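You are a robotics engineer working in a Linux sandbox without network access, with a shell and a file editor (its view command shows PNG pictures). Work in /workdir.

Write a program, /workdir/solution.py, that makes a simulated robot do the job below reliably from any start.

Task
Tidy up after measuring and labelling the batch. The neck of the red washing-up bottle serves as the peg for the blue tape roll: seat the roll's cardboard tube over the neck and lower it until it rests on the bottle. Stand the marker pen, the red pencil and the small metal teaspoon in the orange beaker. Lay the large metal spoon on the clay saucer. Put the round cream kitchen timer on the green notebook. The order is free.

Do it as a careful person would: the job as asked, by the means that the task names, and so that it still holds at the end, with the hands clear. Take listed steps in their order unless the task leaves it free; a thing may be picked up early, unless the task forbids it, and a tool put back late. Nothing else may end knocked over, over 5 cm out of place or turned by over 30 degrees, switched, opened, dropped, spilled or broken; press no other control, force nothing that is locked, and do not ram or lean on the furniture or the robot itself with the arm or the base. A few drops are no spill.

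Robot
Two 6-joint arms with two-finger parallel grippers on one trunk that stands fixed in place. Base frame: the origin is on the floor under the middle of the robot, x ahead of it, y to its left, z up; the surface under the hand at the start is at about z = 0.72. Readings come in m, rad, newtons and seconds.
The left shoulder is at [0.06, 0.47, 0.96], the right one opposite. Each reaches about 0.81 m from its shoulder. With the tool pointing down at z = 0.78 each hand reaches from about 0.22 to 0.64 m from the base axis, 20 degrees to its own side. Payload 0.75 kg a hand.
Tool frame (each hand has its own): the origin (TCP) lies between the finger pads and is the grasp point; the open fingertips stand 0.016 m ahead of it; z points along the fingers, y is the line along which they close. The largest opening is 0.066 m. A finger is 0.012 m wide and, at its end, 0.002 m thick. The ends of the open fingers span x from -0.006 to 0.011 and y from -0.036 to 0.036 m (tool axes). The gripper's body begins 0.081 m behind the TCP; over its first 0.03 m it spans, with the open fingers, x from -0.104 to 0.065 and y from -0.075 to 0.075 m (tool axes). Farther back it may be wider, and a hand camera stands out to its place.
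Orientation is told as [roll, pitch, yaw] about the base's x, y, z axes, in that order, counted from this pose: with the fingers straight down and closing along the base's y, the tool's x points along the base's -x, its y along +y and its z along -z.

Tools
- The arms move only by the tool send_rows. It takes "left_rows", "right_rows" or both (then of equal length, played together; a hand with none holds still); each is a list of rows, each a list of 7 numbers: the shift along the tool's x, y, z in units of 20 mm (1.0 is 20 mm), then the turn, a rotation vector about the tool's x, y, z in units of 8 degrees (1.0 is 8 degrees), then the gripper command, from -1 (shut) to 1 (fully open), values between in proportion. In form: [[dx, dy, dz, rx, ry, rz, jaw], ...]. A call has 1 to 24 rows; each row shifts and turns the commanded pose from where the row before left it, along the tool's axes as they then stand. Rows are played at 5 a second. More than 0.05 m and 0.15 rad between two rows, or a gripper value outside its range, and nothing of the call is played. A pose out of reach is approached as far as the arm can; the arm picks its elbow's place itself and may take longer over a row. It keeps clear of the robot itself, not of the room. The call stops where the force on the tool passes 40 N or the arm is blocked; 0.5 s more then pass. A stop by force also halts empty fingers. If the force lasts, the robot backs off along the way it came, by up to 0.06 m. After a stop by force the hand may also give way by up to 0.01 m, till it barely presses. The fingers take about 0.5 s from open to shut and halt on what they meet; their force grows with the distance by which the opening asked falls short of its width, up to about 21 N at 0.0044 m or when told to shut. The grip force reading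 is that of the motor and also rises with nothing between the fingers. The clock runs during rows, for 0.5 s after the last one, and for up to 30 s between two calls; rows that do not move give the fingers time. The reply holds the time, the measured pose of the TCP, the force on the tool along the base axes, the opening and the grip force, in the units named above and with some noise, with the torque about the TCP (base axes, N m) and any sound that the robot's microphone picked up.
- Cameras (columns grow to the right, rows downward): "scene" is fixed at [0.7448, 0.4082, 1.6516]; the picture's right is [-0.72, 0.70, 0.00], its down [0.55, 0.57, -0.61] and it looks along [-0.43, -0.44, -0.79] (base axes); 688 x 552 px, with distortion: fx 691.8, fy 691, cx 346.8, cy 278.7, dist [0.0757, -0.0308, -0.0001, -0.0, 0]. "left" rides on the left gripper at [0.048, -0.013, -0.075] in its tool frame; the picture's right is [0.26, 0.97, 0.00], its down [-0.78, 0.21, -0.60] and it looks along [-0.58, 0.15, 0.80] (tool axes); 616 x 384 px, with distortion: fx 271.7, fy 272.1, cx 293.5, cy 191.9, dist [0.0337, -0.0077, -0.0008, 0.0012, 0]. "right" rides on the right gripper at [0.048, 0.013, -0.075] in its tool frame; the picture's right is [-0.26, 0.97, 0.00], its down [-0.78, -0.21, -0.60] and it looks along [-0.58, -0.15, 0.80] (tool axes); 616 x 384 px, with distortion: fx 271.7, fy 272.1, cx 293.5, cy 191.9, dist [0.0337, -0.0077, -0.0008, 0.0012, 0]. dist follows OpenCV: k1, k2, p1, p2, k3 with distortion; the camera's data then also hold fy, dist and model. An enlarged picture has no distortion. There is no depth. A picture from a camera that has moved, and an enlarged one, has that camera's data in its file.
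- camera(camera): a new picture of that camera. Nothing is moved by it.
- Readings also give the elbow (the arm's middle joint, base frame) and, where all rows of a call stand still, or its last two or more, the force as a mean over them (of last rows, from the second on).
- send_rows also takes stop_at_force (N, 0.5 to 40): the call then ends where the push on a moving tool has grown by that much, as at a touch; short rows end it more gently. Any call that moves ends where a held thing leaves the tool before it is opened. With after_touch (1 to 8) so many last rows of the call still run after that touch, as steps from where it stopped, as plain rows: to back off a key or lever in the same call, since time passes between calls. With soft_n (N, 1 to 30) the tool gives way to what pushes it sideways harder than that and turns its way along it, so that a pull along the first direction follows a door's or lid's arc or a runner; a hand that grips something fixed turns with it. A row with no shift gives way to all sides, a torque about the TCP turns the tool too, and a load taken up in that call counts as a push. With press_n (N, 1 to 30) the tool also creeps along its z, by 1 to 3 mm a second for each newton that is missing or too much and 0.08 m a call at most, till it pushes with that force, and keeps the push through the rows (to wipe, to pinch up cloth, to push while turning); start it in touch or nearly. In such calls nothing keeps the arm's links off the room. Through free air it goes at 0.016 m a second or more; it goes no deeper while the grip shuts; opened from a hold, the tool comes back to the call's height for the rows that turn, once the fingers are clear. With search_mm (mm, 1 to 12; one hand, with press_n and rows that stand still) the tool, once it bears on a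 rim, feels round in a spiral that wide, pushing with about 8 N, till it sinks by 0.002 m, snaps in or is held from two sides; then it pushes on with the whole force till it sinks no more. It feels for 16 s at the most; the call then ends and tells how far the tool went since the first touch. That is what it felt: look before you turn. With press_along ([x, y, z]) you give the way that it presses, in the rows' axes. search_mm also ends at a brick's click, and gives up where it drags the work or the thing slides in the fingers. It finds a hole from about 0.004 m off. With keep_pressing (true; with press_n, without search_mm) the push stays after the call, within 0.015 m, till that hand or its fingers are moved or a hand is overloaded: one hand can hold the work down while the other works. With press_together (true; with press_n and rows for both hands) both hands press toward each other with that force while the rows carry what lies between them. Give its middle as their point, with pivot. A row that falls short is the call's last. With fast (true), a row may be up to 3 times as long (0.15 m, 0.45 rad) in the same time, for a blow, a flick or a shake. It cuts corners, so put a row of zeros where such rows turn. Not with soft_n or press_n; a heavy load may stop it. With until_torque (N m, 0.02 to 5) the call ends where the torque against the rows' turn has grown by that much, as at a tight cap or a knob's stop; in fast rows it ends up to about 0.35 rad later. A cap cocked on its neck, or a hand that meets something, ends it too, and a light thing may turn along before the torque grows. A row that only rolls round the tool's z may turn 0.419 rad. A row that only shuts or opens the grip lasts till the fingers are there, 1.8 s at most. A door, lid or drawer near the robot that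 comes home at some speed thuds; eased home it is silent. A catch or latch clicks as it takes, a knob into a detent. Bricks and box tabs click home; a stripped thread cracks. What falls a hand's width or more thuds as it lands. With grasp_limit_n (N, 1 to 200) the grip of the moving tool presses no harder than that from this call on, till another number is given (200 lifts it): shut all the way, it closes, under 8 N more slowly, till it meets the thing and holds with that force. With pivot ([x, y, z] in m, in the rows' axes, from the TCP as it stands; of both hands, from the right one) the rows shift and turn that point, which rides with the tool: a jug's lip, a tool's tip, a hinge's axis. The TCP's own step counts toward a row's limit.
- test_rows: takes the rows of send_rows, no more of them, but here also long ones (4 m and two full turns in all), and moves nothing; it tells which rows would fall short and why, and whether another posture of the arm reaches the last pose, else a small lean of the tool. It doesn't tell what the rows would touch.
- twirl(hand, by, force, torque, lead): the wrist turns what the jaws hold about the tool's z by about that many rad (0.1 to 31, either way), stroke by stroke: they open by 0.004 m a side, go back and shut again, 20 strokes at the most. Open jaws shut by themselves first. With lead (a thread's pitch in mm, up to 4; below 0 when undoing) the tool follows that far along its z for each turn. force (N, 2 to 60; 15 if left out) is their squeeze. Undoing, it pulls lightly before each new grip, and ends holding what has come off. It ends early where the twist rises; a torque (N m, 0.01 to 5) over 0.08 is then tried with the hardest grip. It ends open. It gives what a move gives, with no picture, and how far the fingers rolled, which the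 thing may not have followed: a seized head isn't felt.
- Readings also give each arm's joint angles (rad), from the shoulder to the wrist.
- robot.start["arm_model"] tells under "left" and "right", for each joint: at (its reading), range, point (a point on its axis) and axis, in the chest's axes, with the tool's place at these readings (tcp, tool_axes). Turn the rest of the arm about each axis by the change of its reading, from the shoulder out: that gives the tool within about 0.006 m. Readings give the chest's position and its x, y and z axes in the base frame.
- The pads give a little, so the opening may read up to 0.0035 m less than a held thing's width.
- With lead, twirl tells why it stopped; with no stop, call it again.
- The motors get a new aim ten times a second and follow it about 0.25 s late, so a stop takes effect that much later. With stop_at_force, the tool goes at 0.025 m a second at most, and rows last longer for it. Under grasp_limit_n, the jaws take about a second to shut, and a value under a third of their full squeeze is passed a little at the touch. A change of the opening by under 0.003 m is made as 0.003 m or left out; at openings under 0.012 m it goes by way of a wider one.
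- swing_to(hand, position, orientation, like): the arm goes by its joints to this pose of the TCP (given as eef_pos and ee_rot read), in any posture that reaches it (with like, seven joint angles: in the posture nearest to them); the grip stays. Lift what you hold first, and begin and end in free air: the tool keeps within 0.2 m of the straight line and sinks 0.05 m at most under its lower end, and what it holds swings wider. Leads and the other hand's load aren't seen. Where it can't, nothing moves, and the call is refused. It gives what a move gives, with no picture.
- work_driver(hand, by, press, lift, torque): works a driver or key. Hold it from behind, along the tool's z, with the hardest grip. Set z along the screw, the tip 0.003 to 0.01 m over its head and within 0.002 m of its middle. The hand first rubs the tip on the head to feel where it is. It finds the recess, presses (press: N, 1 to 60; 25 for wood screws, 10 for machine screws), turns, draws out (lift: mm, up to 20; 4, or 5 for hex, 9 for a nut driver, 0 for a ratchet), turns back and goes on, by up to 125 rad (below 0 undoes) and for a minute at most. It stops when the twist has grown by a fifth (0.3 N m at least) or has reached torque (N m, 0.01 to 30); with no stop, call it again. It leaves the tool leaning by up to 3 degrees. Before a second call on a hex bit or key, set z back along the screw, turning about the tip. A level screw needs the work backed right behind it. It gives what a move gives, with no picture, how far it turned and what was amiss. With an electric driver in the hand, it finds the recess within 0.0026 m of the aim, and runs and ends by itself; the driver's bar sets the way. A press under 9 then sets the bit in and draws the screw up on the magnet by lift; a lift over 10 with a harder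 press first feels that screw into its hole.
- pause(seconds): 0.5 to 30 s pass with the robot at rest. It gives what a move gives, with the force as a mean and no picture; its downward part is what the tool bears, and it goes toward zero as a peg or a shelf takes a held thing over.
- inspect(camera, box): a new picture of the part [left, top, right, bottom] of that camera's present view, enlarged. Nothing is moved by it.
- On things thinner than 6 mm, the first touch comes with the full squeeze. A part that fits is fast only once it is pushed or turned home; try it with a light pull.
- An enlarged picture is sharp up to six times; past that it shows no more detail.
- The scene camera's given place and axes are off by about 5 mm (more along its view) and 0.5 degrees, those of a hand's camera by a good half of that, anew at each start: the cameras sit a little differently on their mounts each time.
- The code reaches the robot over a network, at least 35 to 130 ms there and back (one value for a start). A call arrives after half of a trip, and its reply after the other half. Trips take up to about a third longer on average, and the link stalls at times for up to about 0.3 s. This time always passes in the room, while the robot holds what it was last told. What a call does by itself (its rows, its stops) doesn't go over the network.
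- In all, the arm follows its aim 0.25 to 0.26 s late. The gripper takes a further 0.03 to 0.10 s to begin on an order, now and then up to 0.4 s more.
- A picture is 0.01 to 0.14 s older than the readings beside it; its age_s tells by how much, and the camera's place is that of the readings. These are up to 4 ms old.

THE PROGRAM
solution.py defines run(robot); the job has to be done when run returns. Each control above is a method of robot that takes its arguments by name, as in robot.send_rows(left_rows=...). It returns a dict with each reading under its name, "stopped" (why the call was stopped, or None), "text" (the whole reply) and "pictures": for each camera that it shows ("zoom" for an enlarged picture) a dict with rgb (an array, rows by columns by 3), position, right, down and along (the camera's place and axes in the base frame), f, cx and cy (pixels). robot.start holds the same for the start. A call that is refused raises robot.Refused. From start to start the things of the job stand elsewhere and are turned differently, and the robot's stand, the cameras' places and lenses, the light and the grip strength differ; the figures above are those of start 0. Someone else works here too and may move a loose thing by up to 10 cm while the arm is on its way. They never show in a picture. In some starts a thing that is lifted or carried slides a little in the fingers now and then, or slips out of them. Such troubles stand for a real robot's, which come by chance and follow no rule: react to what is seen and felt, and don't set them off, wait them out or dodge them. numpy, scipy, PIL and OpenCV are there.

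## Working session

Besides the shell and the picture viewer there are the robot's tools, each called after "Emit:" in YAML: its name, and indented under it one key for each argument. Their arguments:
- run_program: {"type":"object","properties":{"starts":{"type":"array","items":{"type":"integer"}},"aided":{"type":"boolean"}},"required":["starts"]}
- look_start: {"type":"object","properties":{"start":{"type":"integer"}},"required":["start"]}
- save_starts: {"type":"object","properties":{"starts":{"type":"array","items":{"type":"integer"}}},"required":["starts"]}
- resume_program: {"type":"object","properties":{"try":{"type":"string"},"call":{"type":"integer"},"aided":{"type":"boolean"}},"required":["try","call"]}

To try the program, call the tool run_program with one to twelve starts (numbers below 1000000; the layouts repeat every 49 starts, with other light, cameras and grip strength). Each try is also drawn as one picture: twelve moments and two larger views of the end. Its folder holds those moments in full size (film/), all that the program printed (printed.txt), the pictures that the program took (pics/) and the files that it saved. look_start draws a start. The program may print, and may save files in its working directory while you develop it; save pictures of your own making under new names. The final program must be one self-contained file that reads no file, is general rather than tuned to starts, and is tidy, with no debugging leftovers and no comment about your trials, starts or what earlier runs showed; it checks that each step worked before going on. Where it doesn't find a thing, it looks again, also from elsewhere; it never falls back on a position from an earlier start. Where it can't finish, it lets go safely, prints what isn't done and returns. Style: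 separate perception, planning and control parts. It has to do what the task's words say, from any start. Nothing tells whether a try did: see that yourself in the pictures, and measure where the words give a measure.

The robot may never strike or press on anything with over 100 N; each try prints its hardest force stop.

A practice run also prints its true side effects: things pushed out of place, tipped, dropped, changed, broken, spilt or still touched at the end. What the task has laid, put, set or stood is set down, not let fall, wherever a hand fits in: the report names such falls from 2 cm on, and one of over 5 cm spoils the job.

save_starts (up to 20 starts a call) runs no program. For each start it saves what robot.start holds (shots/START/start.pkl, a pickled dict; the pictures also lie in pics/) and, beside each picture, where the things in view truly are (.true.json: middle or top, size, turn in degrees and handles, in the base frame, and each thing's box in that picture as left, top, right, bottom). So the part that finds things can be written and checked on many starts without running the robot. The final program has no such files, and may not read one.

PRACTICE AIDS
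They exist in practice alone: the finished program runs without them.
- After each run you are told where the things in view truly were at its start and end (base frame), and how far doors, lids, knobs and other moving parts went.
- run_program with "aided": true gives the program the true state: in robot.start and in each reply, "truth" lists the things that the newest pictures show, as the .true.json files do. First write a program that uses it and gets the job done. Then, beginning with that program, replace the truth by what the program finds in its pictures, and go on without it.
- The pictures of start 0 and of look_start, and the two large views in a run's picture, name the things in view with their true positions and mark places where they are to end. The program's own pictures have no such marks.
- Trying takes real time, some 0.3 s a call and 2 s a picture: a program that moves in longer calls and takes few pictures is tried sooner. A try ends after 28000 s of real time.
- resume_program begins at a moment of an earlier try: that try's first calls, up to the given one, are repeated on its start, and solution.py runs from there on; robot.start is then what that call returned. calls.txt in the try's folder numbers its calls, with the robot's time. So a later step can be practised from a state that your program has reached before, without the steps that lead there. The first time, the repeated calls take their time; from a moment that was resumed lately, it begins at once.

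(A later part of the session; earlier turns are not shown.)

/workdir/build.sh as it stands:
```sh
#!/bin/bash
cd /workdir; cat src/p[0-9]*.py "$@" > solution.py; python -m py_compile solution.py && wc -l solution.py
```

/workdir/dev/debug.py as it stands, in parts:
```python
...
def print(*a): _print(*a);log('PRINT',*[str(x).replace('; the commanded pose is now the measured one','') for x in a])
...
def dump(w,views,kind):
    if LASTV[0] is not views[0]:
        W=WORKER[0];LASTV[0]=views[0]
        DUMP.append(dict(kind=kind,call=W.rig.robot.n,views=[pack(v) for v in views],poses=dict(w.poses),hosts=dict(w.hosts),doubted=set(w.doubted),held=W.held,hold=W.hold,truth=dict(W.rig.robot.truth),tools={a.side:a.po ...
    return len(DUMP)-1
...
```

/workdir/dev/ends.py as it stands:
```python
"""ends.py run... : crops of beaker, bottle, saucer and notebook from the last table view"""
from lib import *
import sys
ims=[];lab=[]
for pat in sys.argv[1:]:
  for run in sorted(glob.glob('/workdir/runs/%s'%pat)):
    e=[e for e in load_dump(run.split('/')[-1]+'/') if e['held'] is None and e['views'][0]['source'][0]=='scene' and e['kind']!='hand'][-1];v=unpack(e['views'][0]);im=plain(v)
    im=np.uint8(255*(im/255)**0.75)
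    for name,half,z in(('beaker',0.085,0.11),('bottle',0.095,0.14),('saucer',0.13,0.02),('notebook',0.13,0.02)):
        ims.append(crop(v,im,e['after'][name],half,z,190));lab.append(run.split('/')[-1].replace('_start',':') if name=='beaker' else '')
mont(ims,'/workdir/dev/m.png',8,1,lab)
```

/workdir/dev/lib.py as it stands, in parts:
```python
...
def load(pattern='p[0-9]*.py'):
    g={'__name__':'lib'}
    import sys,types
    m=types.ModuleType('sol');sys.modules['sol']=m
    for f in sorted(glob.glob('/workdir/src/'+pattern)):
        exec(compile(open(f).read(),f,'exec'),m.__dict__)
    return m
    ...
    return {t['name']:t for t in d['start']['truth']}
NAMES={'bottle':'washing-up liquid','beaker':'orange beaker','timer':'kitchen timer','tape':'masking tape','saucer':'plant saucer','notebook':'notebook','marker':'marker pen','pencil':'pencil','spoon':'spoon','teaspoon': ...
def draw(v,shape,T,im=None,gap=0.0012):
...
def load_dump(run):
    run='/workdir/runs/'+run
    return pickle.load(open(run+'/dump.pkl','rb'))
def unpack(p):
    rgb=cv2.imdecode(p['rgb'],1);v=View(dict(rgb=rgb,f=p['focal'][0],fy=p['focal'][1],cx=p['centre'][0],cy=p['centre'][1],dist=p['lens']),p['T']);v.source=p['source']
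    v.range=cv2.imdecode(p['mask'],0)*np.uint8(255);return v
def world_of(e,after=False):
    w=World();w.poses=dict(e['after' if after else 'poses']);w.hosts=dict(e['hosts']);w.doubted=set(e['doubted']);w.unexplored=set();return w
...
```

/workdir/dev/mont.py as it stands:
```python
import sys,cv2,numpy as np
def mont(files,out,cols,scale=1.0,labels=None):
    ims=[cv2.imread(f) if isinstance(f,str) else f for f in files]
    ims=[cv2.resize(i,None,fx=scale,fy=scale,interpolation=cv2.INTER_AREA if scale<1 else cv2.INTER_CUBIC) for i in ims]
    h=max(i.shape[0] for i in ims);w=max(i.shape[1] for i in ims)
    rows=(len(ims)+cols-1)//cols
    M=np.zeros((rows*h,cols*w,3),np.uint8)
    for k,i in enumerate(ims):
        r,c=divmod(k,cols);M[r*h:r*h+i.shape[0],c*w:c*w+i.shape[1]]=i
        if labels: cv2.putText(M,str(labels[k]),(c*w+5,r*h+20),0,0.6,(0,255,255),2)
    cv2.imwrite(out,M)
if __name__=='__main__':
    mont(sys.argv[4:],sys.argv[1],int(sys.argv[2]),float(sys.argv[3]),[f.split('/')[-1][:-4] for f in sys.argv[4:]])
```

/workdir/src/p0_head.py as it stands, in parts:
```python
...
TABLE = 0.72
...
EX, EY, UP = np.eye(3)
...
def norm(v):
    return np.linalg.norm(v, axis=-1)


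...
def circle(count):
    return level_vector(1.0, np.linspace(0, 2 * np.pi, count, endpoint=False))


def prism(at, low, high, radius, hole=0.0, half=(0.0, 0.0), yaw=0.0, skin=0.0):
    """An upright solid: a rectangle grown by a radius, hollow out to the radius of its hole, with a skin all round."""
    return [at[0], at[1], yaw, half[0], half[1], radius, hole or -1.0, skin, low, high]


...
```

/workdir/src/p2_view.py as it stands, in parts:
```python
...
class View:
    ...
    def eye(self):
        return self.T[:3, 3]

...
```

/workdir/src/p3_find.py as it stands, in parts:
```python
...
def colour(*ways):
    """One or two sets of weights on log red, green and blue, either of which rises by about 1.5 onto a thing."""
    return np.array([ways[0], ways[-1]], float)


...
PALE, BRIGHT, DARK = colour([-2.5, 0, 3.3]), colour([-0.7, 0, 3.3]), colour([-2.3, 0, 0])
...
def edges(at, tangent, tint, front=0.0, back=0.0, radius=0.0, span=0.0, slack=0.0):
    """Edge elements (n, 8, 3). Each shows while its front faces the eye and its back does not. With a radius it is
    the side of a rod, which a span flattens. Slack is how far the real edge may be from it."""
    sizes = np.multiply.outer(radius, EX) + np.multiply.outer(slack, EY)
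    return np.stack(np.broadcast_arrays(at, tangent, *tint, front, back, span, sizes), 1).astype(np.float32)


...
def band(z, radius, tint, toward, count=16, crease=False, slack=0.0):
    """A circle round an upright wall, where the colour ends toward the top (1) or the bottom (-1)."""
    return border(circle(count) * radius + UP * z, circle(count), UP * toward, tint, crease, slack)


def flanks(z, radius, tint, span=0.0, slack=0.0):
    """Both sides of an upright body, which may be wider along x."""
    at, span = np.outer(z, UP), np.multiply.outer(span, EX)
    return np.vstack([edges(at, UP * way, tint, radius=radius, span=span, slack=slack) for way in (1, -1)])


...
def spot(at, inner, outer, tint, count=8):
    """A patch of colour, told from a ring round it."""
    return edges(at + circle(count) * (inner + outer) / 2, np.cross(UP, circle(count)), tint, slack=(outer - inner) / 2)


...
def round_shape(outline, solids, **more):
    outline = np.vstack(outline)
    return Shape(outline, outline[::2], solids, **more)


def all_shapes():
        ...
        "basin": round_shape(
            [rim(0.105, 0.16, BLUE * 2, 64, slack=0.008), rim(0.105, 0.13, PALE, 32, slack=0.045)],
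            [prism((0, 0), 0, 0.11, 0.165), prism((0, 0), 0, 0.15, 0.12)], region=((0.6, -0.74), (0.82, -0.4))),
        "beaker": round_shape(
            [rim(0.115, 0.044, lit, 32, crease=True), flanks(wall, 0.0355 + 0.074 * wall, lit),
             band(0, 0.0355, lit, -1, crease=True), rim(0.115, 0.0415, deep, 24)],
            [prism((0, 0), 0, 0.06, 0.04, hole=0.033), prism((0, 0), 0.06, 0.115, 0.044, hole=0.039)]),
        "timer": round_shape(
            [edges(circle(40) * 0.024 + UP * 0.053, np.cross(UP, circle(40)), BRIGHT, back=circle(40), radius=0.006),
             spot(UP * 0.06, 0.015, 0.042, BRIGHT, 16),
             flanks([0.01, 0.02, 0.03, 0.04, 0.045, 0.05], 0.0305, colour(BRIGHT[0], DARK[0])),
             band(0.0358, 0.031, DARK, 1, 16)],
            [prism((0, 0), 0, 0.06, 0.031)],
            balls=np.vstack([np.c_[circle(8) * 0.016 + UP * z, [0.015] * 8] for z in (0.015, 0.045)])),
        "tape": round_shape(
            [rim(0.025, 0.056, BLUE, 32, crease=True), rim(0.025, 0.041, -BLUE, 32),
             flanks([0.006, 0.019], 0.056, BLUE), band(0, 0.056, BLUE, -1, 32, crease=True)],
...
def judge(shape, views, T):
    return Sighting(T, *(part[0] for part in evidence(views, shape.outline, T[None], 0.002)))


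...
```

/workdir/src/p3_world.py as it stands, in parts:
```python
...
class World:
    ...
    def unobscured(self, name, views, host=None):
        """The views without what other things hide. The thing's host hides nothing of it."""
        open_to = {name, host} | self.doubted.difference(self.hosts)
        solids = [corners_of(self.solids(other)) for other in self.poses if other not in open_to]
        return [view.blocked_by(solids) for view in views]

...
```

```bash
cd /workdir/runs; head -34 051_start159/log.txt | cut -c1-190; echo; head -24 051_start166/log.txt | cut -c1-190; echo; grep -A14 "PLAN pencil" 051_start166/log.txt | cut -c1-190; grep -A10 "PLAN pencil" 051_start161/log.txt | cut -c1-190; cd ../dev; python ends.py '051_*'
```

```text
  96    retake right moved -0,-0,-0
 226 PLAN timer  right 0.3 [0.28 0.63 0.59]
 234   #2 track timer here 0.11/1.3 other 0.60 by 60 at 486,-209,0 yaw 0 moved 0.0 DOUBT true 556,-182,17 yaw -18.0 tilt 0
 237   #3 track timer here 0.15/1.3 other 0.62 by 74 at 486,-209,0 yaw 0 moved 0.0 DOUBT true 556,-182,17 yaw -18.0 tilt 0
 237 PRINT the timer is not where it was
 247   #4 track timer here 0.02/0.6 other 0.32 by 135 at 486,-209,0 yaw 0 moved 0.0 DOUBT true 556,-182,17 yaw -18.0 tilt 0
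 247   #4 find timer s 0.40/0.5 at 486,-209,0 yaw 0 moved 0.0 DOUBT true 556,-182,17 yaw -18.0 tilt 0
 330   #5 track timer here 0.00/2.9 other 0.84 by 73 at 553,-181,0 yaw 0 moved 72.9  true 556,-182,17 yaw -18.0 tilt 0
 332 PLAN timer  right 0.3 [0.2  0.58 0.02]
 342   #6 track timer here 0.32/0.7 other 0.47 by 12 at 553,-181,0 yaw 0 moved 0.0 DOUBT true 556,-182,17 yaw -18.0 tilt 0
 345   #7 track timer here 0.33/0.7 other 0.48 by 21 at 553,-181,0 yaw 0 moved 0.0 DOUBT true 556,-182,17 yaw -18.0 tilt 0
 345 PRINT the timer is not where it was
 356   #8 find timer s 0.41/0.5 at 553,-181,0 yaw 0 moved 0.0 DOUBT true 556,-182,17 yaw -18.0 tilt 0
 378    retake left moved -1,-0,-4
 453   #9 track timer here 0.84/1.9 other 0.84 by 0 at 553,-181,0 yaw 0 moved 0.1  
 455 PLAN timer  right 0.3 [0.2  0.57 0.3 ]
 467   #10 track timer here 0.33/0.7 other 0.51 by 13 at 553,-181,0 yaw 0 moved 0.0 DOUBT true 556,-182,17 yaw -18.0 tilt 0
 471   #11 track timer here 0.37/0.7 other 0.52 by 12 at 553,-181,0 yaw 0 moved 0.0 DOUBT true 556,-182,17 yaw -18.0 tilt 0
 471 PRINT the timer is not where it was
 483   #12 find timer s 0.41/0.5 at 553,-181,0 yaw 0 moved 0.0 DOUBT true 556,-182,17 yaw -18.0 tilt 0
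 567   #13 track timer here 0.81/2.1 other 0.81 by 0 at 553,-181,0 yaw 0 moved 0.3  
 569 PLAN timer  right 0.3 [0.2  0.57 0.01]
 579   #14 track timer here 0.40/0.7 other 0.44 by 2 at 553,-181,0 yaw 0 moved 0.3  
 590   #15 track timer here 0.43/0.8 other 0.46 by 1 at 553,-181,0 yaw 0 moved 0.0  
 599    shut call 248 w 61.2 tcp 552,-184,27
 603    likeness 0.80 true 556,-182,64 yaw -18.0 tilt 0
 603    take call 251 w 61.2 true 556,-182,64 yaw -18.0 tilt 0 
 613   #16 in hand 0.93 resid -3,-3,2 tilt-0 -> shift -5,1,2 swing -5 resid 1,-3,0 tilt-5
 614   #16 track notebook here 0.98/1.1 other 0.98 by 0 at 293,-281,0 yaw 45 moved 0.6  
 621   #17 track notebook here 0.97/1.2 other 0.98 by 1 at 292,-281,0 yaw 45 moved 0.2  
 631    lower -0/4 -1/3 -1/4 -1/5 -0/4 -1/5 3/11 miss 2,1,3
 635    set_down call 270 w  true 298,-282,30 yaw 74.0 tilt 0 thought 295,-280,43
 646   #18 confirm timer 0.90 at 297,-281,13 yaw 45 moved 2.4  
 649 PLAN tape  left 1.1 [0.59 0.02 0.33]

  30    retake left moved -0,0,-1
 266 PLAN timer  right 0.3 [0.83 0.64 0.28]
 275   #2 track timer here 0.54/0.8 other 0.64 by 4 at 453,-285,0 yaw 0 moved 0.2  
 280   #3 track timer here 0.29/0.8 other 0.49 by 38 at 453,-285,0 yaw 0 moved 0.0 DOUBT true 452,-285,17 yaw -88.0 tilt 0
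 283   #4 track timer here 0.21/0.8 other 0.51 by 44 at 453,-285,0 yaw 0 moved 0.0 DOUBT true 452,-285,17 yaw -88.0 tilt 0
 283 PRINT the timer is not where it was
 297 PLAN timer  right 0.3 [0.83 0.65 0.43]
 308   #6 track timer here 0.58/0.8 other 0.67 by 1 at 453,-286,0 yaw 0 moved 0.2  
 313   #7 track timer here 0.26/0.8 other 0.48 by 43 at 453,-286,0 yaw 0 moved 0.0 DOUBT true 452,-285,17 yaw -88.0 tilt 0
 316   #8 track timer here 0.19/0.8 other 0.46 by 45 at 453,-286,0 yaw 0 moved 0.0 DOUBT true 452,-285,17 yaw -88.0 tilt 0
 316 PRINT the timer is not where it was
 331 PLAN timer  right 0.3 [0.83 0.66 0.51]
 343   #10 track timer here 0.60/0.8 other 0.66 by 3 at 453,-285,0 yaw 0 moved 0.1  
 350   #11 track timer here 0.48/0.8 other 0.58 by 17 at 453,-285,0 yaw 0 moved 0.0  
 355    shut call 149 w 60.7 tcp 450,-282,25
 359    likeness 0.80 true 452,-286,66 yaw -88.0 tilt 0
 359    take call 152 w 60.7 true 452,-286,66 yaw -88.0 tilt 0 
 368   #12 in hand 0.82 resid -0,4,1 tilt-0
 373   #13 in hand 0.85 resid -0,4,-1 tilt+5 -> shift -6,-1,-1 swing -4 resid 1,6,-5 tilt+1
 390    lower 1/5 1/3 1/4 1/4 1/6 3/14 miss 0,0,9
 393    set_down call 172 w  true 351,-453,30 yaw -145.0 tilt 0 thought 350,-455,43
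 405   #15 confirm timer 0.81 at 352,-452,13 yaw 71 moved 3.2  
 407 PLAN tape  left 1.2 [0.9  0.99 0.7 ]
 428    shut call 197 w 18.5 tcp 399,137,26

 738 PLAN pencil  right 1.0 [0.49 0.47 0.24]
 751   #36 track pencil here 0.78/1.6 other 0.77 by 1 at 355,-121,0 yaw -169 moved 0.4  
 764    shut call 382 w 6.1 tcp 298,-131,16
 766    take call 383 w 6.1 true 355,-121,54 yaw -169.0 tilt 1 
 783   #38 in hand 0.90 resid 1,-0,-0 tilt-0
 784   #38 track beaker here 0.84/0.5 other 0.86 by 1 at 638,-99,0 yaw 0 moved 0.3  
 791   #39 track beaker here 0.84/0.6 other 0.83 by 0 at 638,-98,0 yaw 0 moved 0.2  
 796    lower 2/8 2/9 3/8 2/8 miss -0,1,1
 801    set_down call 402 w  true 618,-127,89 yaw -98.0 tilt 99 thought 638,-115,79
 820 end, calls 418 MB 468
 654 PLAN pencil  right 1.3 [0.4  0.48 0.48]
 667   #33 track pencil here 0.89/0.3 other 0.88 by 1 at 367,-79,0 yaw 12 moved 0.2  
 673   #34 track pencil here 0.91/0.4 other 0.90 by 1 at 367,-79,0 yaw 12 moved 0.3  
 678    shut call 347 w 6.0 tcp 420,-67,15
 680    take call 348 w 6.0 true 366,-77,55 yaw 12.0 tilt 1 
 691   #35 in hand 0.91 resid -0,0,0 tilt-0 -> shift -0,-1,1 swing 1 resid -2,0,0 tilt+1
 699   #36 track beaker here 0.65/0.6 other 0.68 by 1 at 593,-4,0 yaw 0 moved 0.5  
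 706    lower 1/6 0/7 0/6 3/6 miss 0,-1,2
 710    set_down call 366 w  true 586,11,88 yaw -1.0 tilt 80 thought 610,9,80
 724 end, calls 377 MB 490
```

View /workdir/dev/m.png

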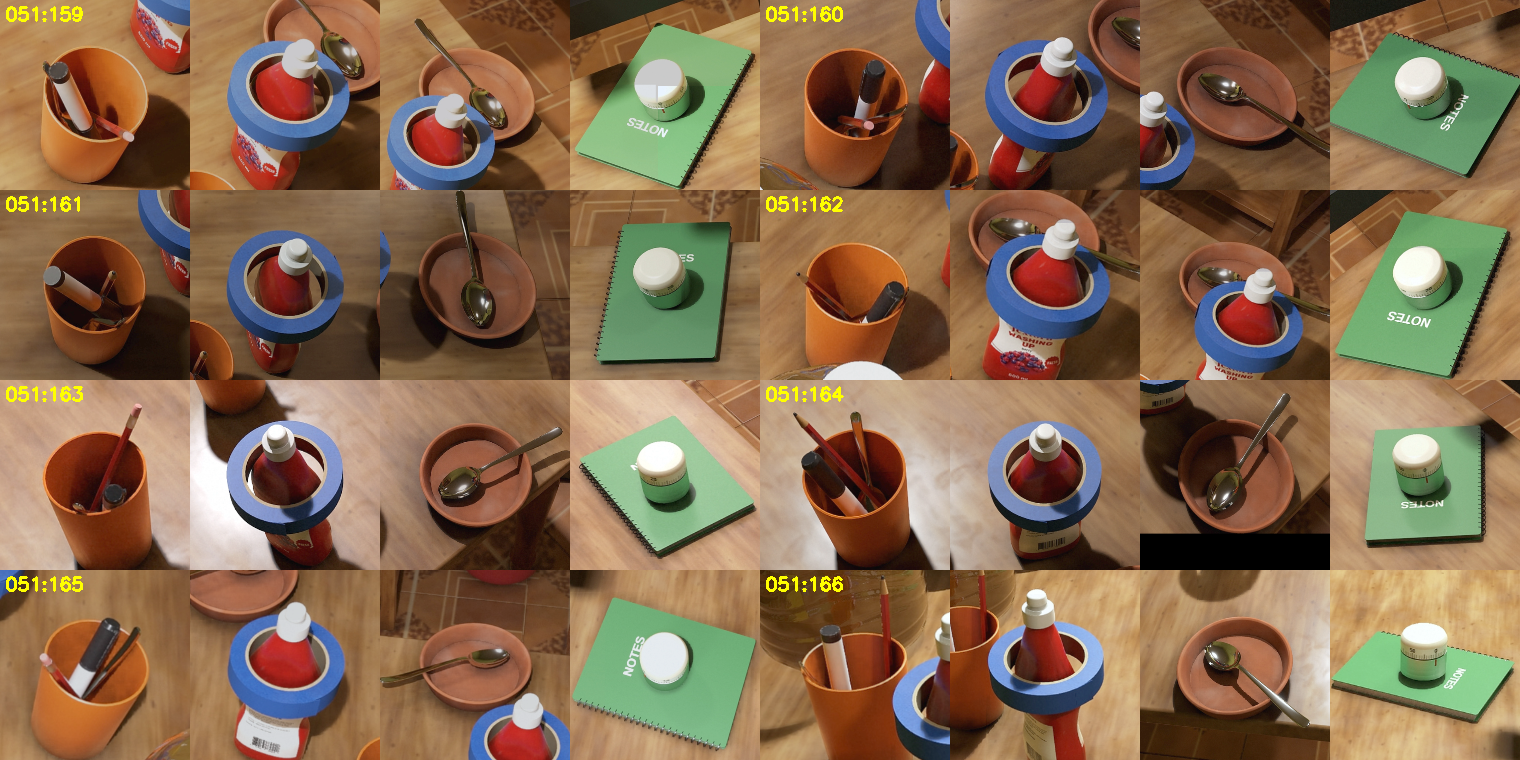

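```bash
cd /workdir/dev; cat show.py; python show.py 051_start159:4,6,8,14:timer:0.1 051_start166:2,3,7,11:timer:0.1
```

```text
"""show.py run:dumps:thing[:half[:p]] ...  -> m.png (p = plain, without outlines)"""
from lib import *
import sys
SH=all_shapes();ims=[];lab=[];C={}
for a in sys.argv[1:]:
    run,ns,name,*r=a.split(':')
    if run not in C: C[run]=load_dump(run)
    for n in map(int,ns.split(',')):
        e=C[run][n];P=dict(e.get('after',e['poses']))
        if 'in_hand' in e: P[e['held']]=e['in_hand']
        T=P.get(name,e['poses'].get(name))
        for p in e['views'][:2]:
            v=unpack(p);im=plain(v)
            if len(r)<2:
                for m in {name,e['held']}|{g for g,h in e['hosts'].items() if h==name}:
                    if m in P: draw(v,SH[m],P[m],im)
            hand=v.source[0]!='scene'
            ims.append(cv2.resize(im[:,116:500],(350,350)) if hand else crop(v,im,T,float(r[0]) if r else 0.11,SH[name].height*0.6,350));lab.append('%s#%d'%(run[4:],n))
mont(ims,'m.png',min(4,len(ims)),1,lab)
```

View /workdir/dev/m.png

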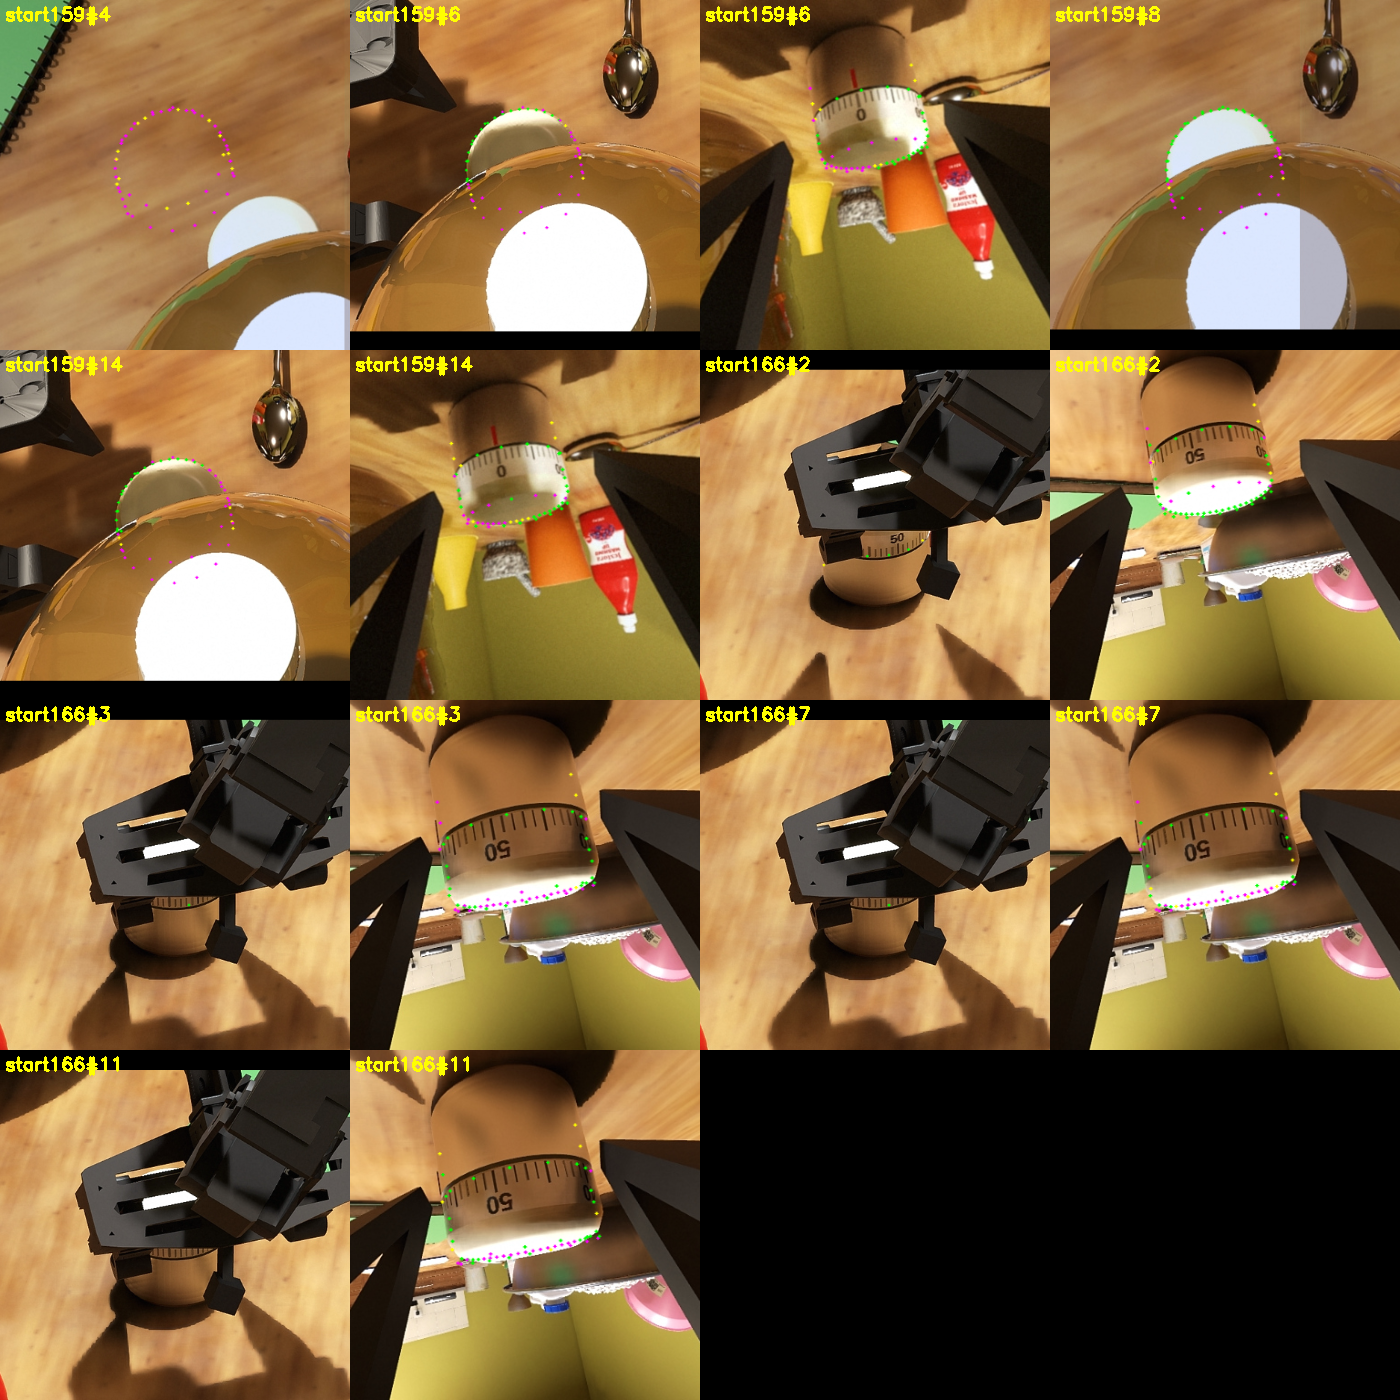

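```bash
cd /workdir/dev; cat > t68.py <<'E'
from lib import *
import glob,os
rows=[]
for d in sorted(glob.glob('/workdir/runs/04[2-69]_*')+glob.glob('/workdir/runs/05*')):
    if not os.path.exists(d+'/dump.pkl'): continue
    D=load_dump(os.path.basename(d))
    for n,e in enumerate(D):
        if 'timer' in e['hosts']: break
        if e['held'] or len(e['views'])!=2 or 'timer' not in e['poses'] or 'kitchen timer' not in e['truth']: continue
        rows.append((os.path.basename(d),n,e))
pickle.dump(rows,open('/tmp/timer_rows.pkl','wb'));print(len(rows))
E
python t68.py; cat > t69.py <<'E'
from lib import *
rows=pickle.load(open('/tmp/timer_rows.pkl','rb'))
def timer(z=0.053,slack=None,nb=16,lift=0):
    top=lambda n,s,z: edges(circle(n) * 0.024 + UP * z, np.cross(UP, circle(n)), BRIGHT, back=circle(n), radius=0.006,slack=s)
    o=[top(40,0,z) if slack is None else np.vstack([top(24,0,z),top(24,slack,z)]),spot(UP * 0.06, 0.015, 0.042, BRIGHT, 16),flanks([0.01, 0.02, 0.03, 0.04, 0.045, 0.05], 0.0305, colour(BRIGHT[0], DARK[0])),band(0.0358, 0.031, DARK, 1, nb)]
    return round_shape(o,[prism((0, 0), 0, 0.06, 0.031)])
V=dict(old=timer(),z54=timer(0.054),z55=timer(0.055),sl=timer(slack=0.003),nb=timer(nb=32),z54nb=timer(0.054,nb=32),all=timer(0.054,0.003,32))
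out=[];moved=[]
for run,n,e in rows:
    w=world_of(e);views=w.unobscured('timer',[unpack(p) for p in e['views']]);T=e['poses']['timer']
    off=norm(T[:2,3]-e['truth']['kitchen timer']['centre'][:2])
    side=views[1].eye[2]-TABLE<0.1
    f=[judge(s,views,T).fit for s in V.values()]
    (moved if off>0.02 else out).append([side]+f)
out=np.array(out);print(list(V))
for s in (0,1):
    x=out[out[:,0]==s,1:];print('side',s,len(x));print(np.percentile(x,[0,5,15,50],axis=0))
print('moved',len(moved));print(np.percentile(np.array(moved)[:,1:],[50,90,100],axis=0))
E
python t69.py
```

```text
163
['old', 'z54', 'z55', 'sl', 'nb', 'z54nb', 'all']
side 0 18
[[0.618 0.62  0.647 0.684 0.587 0.589 0.648]
 [0.704 0.715 0.704 0.734 0.655 0.661 0.68 ]
 [0.765 0.776 0.769 0.795 0.716 0.729 0.75 ]
 [0.87  0.869 0.868 0.878 0.829 0.83  0.84 ]]
side 1 131
[[0.193 0.346 0.407 0.31  0.172 0.348 0.347]
 [0.328 0.438 0.477 0.369 0.318 0.399 0.442]
 [0.471 0.538 0.528 0.513 0.428 0.505 0.518]
 [0.634 0.69  0.69  0.682 0.593 0.626 0.646]]
moved 14
[[0.082 0.108 0.117 0.086 0.073 0.1   0.095]
 [0.162 0.161 0.174 0.162 0.159 0.159 0.16 ]
 [0.173 0.167 0.189 0.177 0.17  0.164 0.164]]
```

```bash
cd /workdir && sed -i 's/\[edges(circle(40) \* 0.024 + UP \* 0.053, np.cross(UP, circle(40)), BRIGHT, back=circle(40), radius=0.006),/[edges(circle(40) * 0.024 + UP * 0.0545, np.cross(UP, circle(40)), BRIGHT, back=circle(40), radius=0.006),/' src/p3_find.py && grep -n "0.0545" src/p3_find.py && ./build.sh dev/debug.py
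```

```text
173:            [edges(circle(40) * 0.024 + UP * 0.0545, np.cross(UP, circle(40)), BRIGHT, back=circle(40), radius=0.006),
2303 solution.py
```

Emit:
run_program:
  starts: [167,168,169,170,196,198,208,215]
  aided: true

```text
start 167: the program ran to its end; ended at 463 s after 358 calls; force stops 0; side effects: none; picture: runs/052_start167/film.png
truly, at the start (base frame, m): kitchen timer middle [0.508, -0.256, 0.737], turned 6.0 degrees; notebook middle [0.296, -0.242, 0.726], turned 63.0 degrees; spoon middle [0.303, 0.221, 0.729], turned -92.0 degrees; plant saucer middle [0.48, 0.352, 0.734], turned -85.0 degrees; marker pen middle [0.412, 0.042, 0.729], turned 167.0 degrees; orange beaker middle [0.547, -0.008, 0.778], turned 173.0 degrees; pencil middle [0.386, -0.017, 0.724], turned -10.0 degrees; teaspoon middle [0.278, -0.078, 0.727], turned -178.0 degrees; masking tape middle [0.419, 0.151, 0.732], turned 83.0 degrees; washing-up liquid middle [0.663, 0.094, 0.832], turned 150.0 degrees; dial middle [0.508, -0.256, 0.768], turned to 0.0 degrees (shut 0.0, open 355.0)
truly, at the end (base frame, m): kitchen timer middle [0.298, -0.24, 0.75], turned -24.0 degrees; notebook middle [0.296, -0.242, 0.726], turned 63.0 degrees; spoon middle [0.437, 0.351, 0.746], turned 0.0 degrees; plant saucer middle [0.48, 0.352, 0.734], turned -85.0 degrees; marker pen middle [0.553, -0.029, 0.791], turned -114.0 degrees; orange beaker middle [0.547, -0.008, 0.778], turned 173.0 degrees; pencil middle [0.535, -0.021, 0.799], turned 87.0 degrees; teaspoon middle [0.554, -0.001, 0.786], turned -137.0 degrees; masking tape middle [0.662, 0.093, 0.861], turned 79.0 degrees; washing-up liquid middle [0.663, 0.094, 0.832], turned 150.0 degrees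; dial middle [0.298, -0.24, 0.781], turned to 0.0 degrees (shut 0.0, open 355.0)
truly, parts that move: dial turns from 0 (shut) to 355 (open) degrees: 0 at the start, 0 to 0 on the way, 0 at the end

start 168: the program ran to its end; ended at 657 s after 461 calls; force stops 0; side effects: none; picture: runs/052_start168/film.png
truly, at the start (base frame, m): kitchen timer middle [0.524, -0.406, 0.737], turned 99.0 degrees; notebook middle [0.318, -0.439, 0.726], turned -111.0 degrees; spoon middle [0.223, -0.028, 0.729], turned -87.0 degrees; plant saucer middle [0.42, 0.19, 0.734], turned -90.0 degrees; marker pen middle [0.482, -0.083, 0.729], turned -103.0 degrees; orange beaker middle [0.577, -0.145, 0.778], turned 19.0 degrees; pencil middle [0.295, -0.145, 0.724], turned -179.0 degrees; teaspoon middle [0.328, -0.248, 0.727], turned -30.0 degrees; masking tape middle [0.358, 0.019, 0.732], turned 158.0 degrees; washing-up liquid middle [0.579, -0.009, 0.832], turned -82.0 degrees; white bottle cap middle [0.731, -0.357, 1.099], turned -46.0 degrees
truly, at the end (base frame, m): kitchen timer middle [0.316, -0.443, 0.75], turned 32.0 degrees; notebook middle [0.318, -0.439, 0.726], turned -111.0 degrees; spoon middle [0.402, 0.152, 0.746], turned 84.0 degrees; plant saucer middle [0.42, 0.19, 0.734], turned -90.0 degrees; marker pen middle [0.587, -0.152, 0.789], turned 7.0 degrees; orange beaker middle [0.577, -0.145, 0.778], turned 19.0 degrees; pencil middle [0.585, -0.139, 0.805], turned 161.0 degrees; teaspoon middle [0.597, -0.136, 0.79], turned -159.0 degrees; masking tape middle [0.579, -0.009, 0.862], turned 101.0 degrees; washing-up liquid middle [0.579, -0.009, 0.832], turned -83.0 degrees; dial middle [0.316, -0.443, 0.781], turned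 to 0.0 degrees (shut 0.0, open 355.0)
truly, parts that move: dial turns from 0 (shut) to 355 (open) degrees: 0 at the start, 0 to 0 on the way, 0 at the end
the right arm was stopped: stopped in row 6 (right hand): the held thing left the tool; the commanded pose is now the measured one
the left arm was stopped: stopped in row 8 (left hand): the held thing left the tool; the commanded pose is now the measured one
the right arm was stopped: stopped in row 6 (right hand): the held thing left the tool; the commanded pose is now the measured one

start 169: the program ran to its end; ended at 498 s after 355 calls; force stops 0; side effects: none; picture: runs/052_start169/film.png
truly, at the start (base frame, m): kitchen timer middle [0.514, -0.236, 0.737], turned 29.0 degrees; notebook middle [0.362, -0.472, 0.726], turned -71.0 degrees; spoon middle [0.246, 0.141, 0.729], turned -77.0 degrees; plant saucer middle [0.501, 0.259, 0.734], turned 97.0 degrees; marker pen middle [0.247, -0.056, 0.729], turned -16.0 degrees; orange beaker middle [0.67, -0.076, 0.778], turned 134.0 degrees; pencil middle [0.38, -0.12, 0.724], turned 0.0 degrees; teaspoon middle [0.311, -0.169, 0.727], turned -16.0 degrees; masking tape middle [0.421, 0.054, 0.732], turned 169.0 degrees; washing-up liquid middle [0.54, -0.045, 0.832], turned -83.0 degrees; dial middle [0.514, -0.236, 0.768], turned to 0.0 degrees (shut 0.0, open 355.0); white bottle cap middle [0.731, -0.307, 1.099], turned -46.0 degrees
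truly, at the end (base frame, m): kitchen timer middle [0.365, -0.473, 0.75], turned -55.0 degrees; notebook middle [0.362, -0.472, 0.726], turned -71.0 degrees; spoon middle [0.524, 0.294, 0.746], turned -121.0 degrees; plant saucer middle [0.501, 0.259, 0.734], turned 97.0 degrees; marker pen middle [0.658, -0.076, 0.788], turned -113.0 degrees; orange beaker middle [0.671, -0.075, 0.778], turned 134.0 degrees; pencil middle [0.665, -0.074, 0.802], turned -22.0 degrees; teaspoon middle [0.676, -0.066, 0.786], turned -128.0 degrees; masking tape middle [0.537, -0.044, 0.859], turned 147.0 degrees; washing-up liquid middle [0.54, -0.045, 0.833], turned -82.0 degrees; dial middle [0.365, -0.473, 0.781], turned to 0.1 degrees (shut 0.0, open 355.0)
truly, parts that move: dial turns from 0 (shut) to 355 (open) degrees: 0 at the start, 0 to 0.1 on the way, 0.1 at the end

start 170: the program ran to its end; ended at 514 s after 350 calls; force stops 0; side effects: none; picture: runs/052_start170/film.png
truly, at the start (base frame, m): kitchen timer middle [0.513, -0.152, 0.737], turned -154.0 degrees; notebook middle [0.31, -0.305, 0.726], turned -128.0 degrees; spoon middle [0.26, 0.18, 0.729], turned -90.0 degrees; plant saucer middle [0.42, 0.34, 0.734], turned -90.0 degrees; marker pen middle [0.388, 0.105, 0.729], turned -178.0 degrees; orange beaker middle [0.657, 0.045, 0.778], turned -82.0 degrees; pencil middle [0.339, 0.014, 0.724], turned 4.0 degrees; teaspoon middle [0.323, -0.101, 0.727], turned -55.0 degrees; masking tape middle [0.417, 0.193, 0.732], turned -89.0 degrees; washing-up liquid middle [0.562, 0.234, 0.832], turned 109.0 degrees; dial middle [0.513, -0.152, 0.768], turned to 0.0 degrees (shut 0.0, open 355.0)
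truly, at the end (base frame, m): kitchen timer middle [0.311, -0.307, 0.75], turned -97.0 degrees; notebook middle [0.31, -0.305, 0.726], turned -128.0 degrees; spoon middle [0.387, 0.364, 0.746], turned -35.0 degrees; plant saucer middle [0.42, 0.34, 0.734], turned -90.0 degrees; marker pen middle [0.658, 0.055, 0.787], turned 142.0 degrees; orange beaker middle [0.657, 0.044, 0.778], turned -82.0 degrees; pencil middle [0.654, 0.048, 0.803], turned -103.0 degrees; teaspoon middle [0.661, 0.036, 0.786], turned 122.0 degrees; masking tape middle [0.56, 0.234, 0.861], turned -87.0 degrees; washing-up liquid middle [0.562, 0.234, 0.832], turned 109.0 degrees; dial middle [0.311, -0.307, 0.781], turned to 0.0 degrees (shut 0.0, open 355.0)
truly, parts that move: dial turns from 0 (shut) to 355 (open) degrees: 0 at the start, 0 to 0 on the way, 0 at the end

start 196: the program ran to its end; ended at 450 s after 315 calls; force stops 0; side effects: none; picture: runs/052_start196/film.png
truly, at the start (base frame, m): kitchen timer middle [0.396, -0.296, 0.737], turned 14.0 degrees; notebook middle [0.363, -0.448, 0.726], turned -98.0 degrees; spoon middle [0.273, 0.081, 0.729], turned 95.0 degrees; plant saucer middle [0.42, 0.24, 0.734], turned -90.0 degrees; marker pen middle [0.369, -0.088, 0.729], turned -144.0 degrees; orange beaker middle [0.55, -0.12, 0.778], turned -90.0 degrees; pencil middle [0.479, -0.114, 0.724], turned -87.0 degrees; teaspoon middle [0.379, -0.212, 0.727], turned 165.0 degrees; masking tape middle [0.393, 0.06, 0.732], turned -103.0 degrees; washing-up liquid middle [0.597, -0.007, 0.832], turned -125.0 degrees; dial middle [0.396, -0.296, 0.768], turned to 0.0 degrees (shut 0.0, open 355.0); big vinegar bottle middle [0.731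, -0.307, 0.913], turned -46.0 degrees
truly, at the end (base frame, m): kitchen timer middle [0.363, -0.448, 0.75], turned 53.0 degrees; notebook middle [0.363, -0.448, 0.726], turned -98.0 degrees; spoon middle [0.43, 0.201, 0.746], turned 104.0 degrees; plant saucer middle [0.42, 0.24, 0.734], turned -90.0 degrees; marker pen middle [0.529, -0.125, 0.79], turned -110.0 degrees; orange beaker middle [0.55, -0.119, 0.778], turned -90.0 degrees; pencil middle [0.543, -0.121, 0.802], turned -167.0 degrees; teaspoon middle [0.549, -0.107, 0.787], turned -92.0 degrees; masking tape middle [0.593, -0.007, 0.859], turned -141.0 degrees; washing-up liquid middle [0.597, -0.007, 0.832], turned -127.0 degrees; dial middle [0.363, -0.448, 0.781], turned to 0.0 degrees (shut 0.0, open 355.0)
truly, parts that move: dial turns from 0 (shut) to 355 (open) degrees: 0 at the start, 0 to 0 on the way, 0 at the end

start 198: the program ran to its end; ended at 586 s after 455 calls; force stops 0; side effects: none; picture: runs/052_start198/film.png
truly, at the start (base frame, m): kitchen timer middle [0.453, -0.201, 0.737], turned -83.0 degrees; notebook middle [0.283, -0.271, 0.726], turned -84.0 degrees; spoon middle [0.212, 0.207, 0.729], turned 71.0 degrees; plant saucer middle [0.423, 0.303, 0.734], turned -5.0 degrees; marker pen middle [0.33, 0.01, 0.729], turned 0.0 degrees; orange beaker middle [0.5, -0.07, 0.778], turned -90.0 degrees; pencil middle [0.318, -0.03, 0.724], turned -178.0 degrees; teaspoon middle [0.358, -0.097, 0.727], turned -154.0 degrees; masking tape middle [0.358, 0.12, 0.732], turned -116.0 degrees; washing-up liquid middle [0.573, 0.044, 0.832], turned 133.0 degrees; dial middle [0.453, -0.201, 0.768], turned to 0.0 degrees (shut 0.0, open 355.0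); big vinegar bottle middle [0.681, -0.257, 0.913], turned -46.0 degrees
truly, at the end (base frame, m): kitchen timer middle [0.283, -0.274, 0.75], turned -6.0 degrees; notebook middle [0.283, -0.271, 0.726], turned -84.0 degrees; spoon middle [0.471, 0.297, 0.746], turned 170.0 degrees; plant saucer middle [0.423, 0.302, 0.734], turned -6.0 degrees; marker pen middle [0.511, -0.068, 0.791], turned -103.0 degrees; orange beaker middle [0.504, -0.067, 0.778], turned -88.0 degrees; pencil middle [0.498, -0.052, 0.798], turned -99.0 degrees; teaspoon middle [0.506, -0.055, 0.785], turned -159.0 degrees; masking tape middle [0.571, 0.041, 0.861], turned -154.0 degrees; washing-up liquid middle [0.573, 0.044, 0.832], turned 133.0 degrees; dial middle [0.283, -0.274, 0.781], turned to 0.3 degrees (shut 0.0, open 355.0)
truly, parts that move: dial turns from 0 (shut) to 355 (open) degrees: 0 at the start, 0 to 0.4 on the way, 0.3 at the end
the timer slid in the fingers and was stood back

start 208: the program ran to its end; ended at 739 s after 531 calls; force stops 0; side effects: none; picture: runs/052_start208/film.png
truly, at the start (base frame, m): kitchen timer middle [0.488, -0.21, 0.737], turned -16.0 degrees; notebook middle [0.295, -0.28, 0.726], turned -135.0 degrees; spoon middle [0.239, 0.223, 0.729], turned 97.0 degrees; plant saucer middle [0.466, 0.349, 0.734], turned -89.0 degrees; marker pen middle [0.246, 0.02, 0.729], turned 103.0 degrees; orange beaker middle [0.62, 0.065, 0.778], turned -80.0 degrees; pencil middle [0.37, 0.075, 0.724], turned -153.0 degrees; teaspoon middle [0.473, -0.086, 0.727], turned -25.0 degrees; masking tape middle [0.391, 0.193, 0.732], turned 177.0 degrees; washing-up liquid middle [0.56, 0.197, 0.832], turned 0.0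 degrees; dial middle [0.488, -0.21, 0.768], turned to 0.0 degrees (shut 0.0, open 355.0)
truly, at the end (base frame, m): kitchen timer middle [0.296, -0.28, 0.75], turned 48.0 degrees; notebook middle [0.295, -0.28, 0.726], turned -135.0 degrees; spoon middle [0.436, 0.311, 0.747], turned 52.0 degrees; plant saucer middle [0.466, 0.349, 0.734], turned -89.0 degrees; marker pen middle [0.608, 0.059, 0.79], turned 43.0 degrees; orange beaker middle [0.62, 0.065, 0.778], turned -80.0 degrees; pencil middle [0.609, 0.077, 0.799], turned 156.0 degrees; teaspoon middle [0.598, 0.045, 0.791], turned 44.0 degrees; masking tape middle [0.559, 0.194, 0.859], turned 170.0 degrees; washing-up liquid middle [0.56, 0.197, 0.832], turned 0.0 degrees; dial middle [0.296, -0.28, 0.781], turned to 0.0 degrees (shut 0.0, open 355.0)
truly, parts that move: dial turns from 0 (shut) to 355 (open) degrees: 0 at the start, 0 to 0 on the way, 0 at the end
the left arm was stopped: stopped in row 5 (left hand): the held thing left the tool; the commanded pose is now the measured one
the left arm was stopped: stopped in row 2 (left hand): the held thing left the tool; the commanded pose is now the measured one

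start 215: the program ran to its end; ended at 692 s after 478 calls; force stops 0; side effects: none; picture: runs/052_start215/film.png
truly, at the start (base frame, m): kitchen timer middle [0.452, -0.285, 0.737], turned -88.0 degrees; notebook middle [0.349, -0.46, 0.726], turned 71.0 degrees; spoon middle [0.238, 0.061, 0.729], turned -101.0 degrees; plant saucer middle [0.465, 0.257, 0.734], turned -8.0 degrees; marker pen middle [0.368, -0.028, 0.729], turned 41.0 degrees; orange beaker middle [0.637, -0.099, 0.778], turned 160.0 degrees; pencil middle [0.354, -0.121, 0.724], turned -169.0 degrees; teaspoon middle [0.265, -0.191, 0.727], turned 5.0 degrees; masking tape middle [0.37, 0.1, 0.732], turned -90.0 degrees; washing-up liquid middle [0.517, -0.01, 0.832], turned -45.0 degrees; dial middle [0.452, -0.285, 0.768], turned to 0.0 degrees (shut 0.0, open 355.0); white bottle cap middle [0.731, -0.307, 1.099], turned -46.0 degrees; big vinegar bottle middle [0.731, -0.307, 0.913], turned -46.0 degrees
truly, at the end (base frame, m): kitchen timer middle [0.349, -0.454, 0.75], turned -146.0 degrees; notebook middle [0.349, -0.46, 0.726], turned 71.0 degrees; spoon middle [0.426, 0.246, 0.746], turned 14.0 degrees; plant saucer middle [0.465, 0.257, 0.734], turned -8.0 degrees; marker pen middle [0.651, -0.097, 0.789], turned 144.0 degrees; orange beaker middle [0.638, -0.099, 0.778], turned 160.0 degrees; pencil middle [0.642, -0.103, 0.804], turned -12.0 degrees; teaspoon middle [0.646, -0.122, 0.788], turned 155.0 degrees; masking tape middle [0.517, -0.009, 0.861], turned -111.0 degrees; washing-up liquid middle [0.517, -0.01, 0.832], turned -45.0 degrees; dial middle [0.349, -0.454, 0.781], turned to 0.0 degrees (shut 0.0, open 355.0)
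truly, parts that move: dial turns from 0 (shut) to 355 (open) degrees: 0 at the start, 0 to 0 on the way, 0 at the end
the spoon is not where it was
the right arm was stopped: stopped in row 5 (right hand): the held thing left the tool; the commanded pose is now the measured one
the teaspoon is not where it was
the right arm was stopped: stopped in row 5 (right hand): the held thing left the tool; the commanded pose is now the measured one
```

```bash
cd /workdir && ./build.sh && python dev/unused.py | grep -v __init__; grep -n -i "truth\|pickle\|open(\|debug\|trial\|start [0-9]\|TODO" solution.py; grep -n "^# [A-Z]" solution.py; grep -n "print(" solution.py; md5sum solution.py
```

```text
2187 solution.py
def run 2181
arg retreat thing
arg settings hold
arg rests T
arg settings hold
120 0
44:# Geometry
191:# Robot model
293:# Perception: cameras
468:# Perception: where the hands truly are
648:# Perception: what the things look like
840:# Perception: finding things
999:# Perception: the state of the table
1190:# Planning: free space and routes
1323:# Planning: how to take each thing and how to set it down
1664:# Control
1870:# The job
40:        print(trouble)
627:                here, by_hand = self.footprint(T, own)
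628:                there, by_scene = self.footprint(self.scene, other)
641:    def footprint(T, rays):
2166:            print(trouble)
2187:            print(f"not done: the {chore.thing} is not known to be on or in the {chore.host}")
59b0b8fcd7a17f8d966793525b90d0b1  solution.py
```

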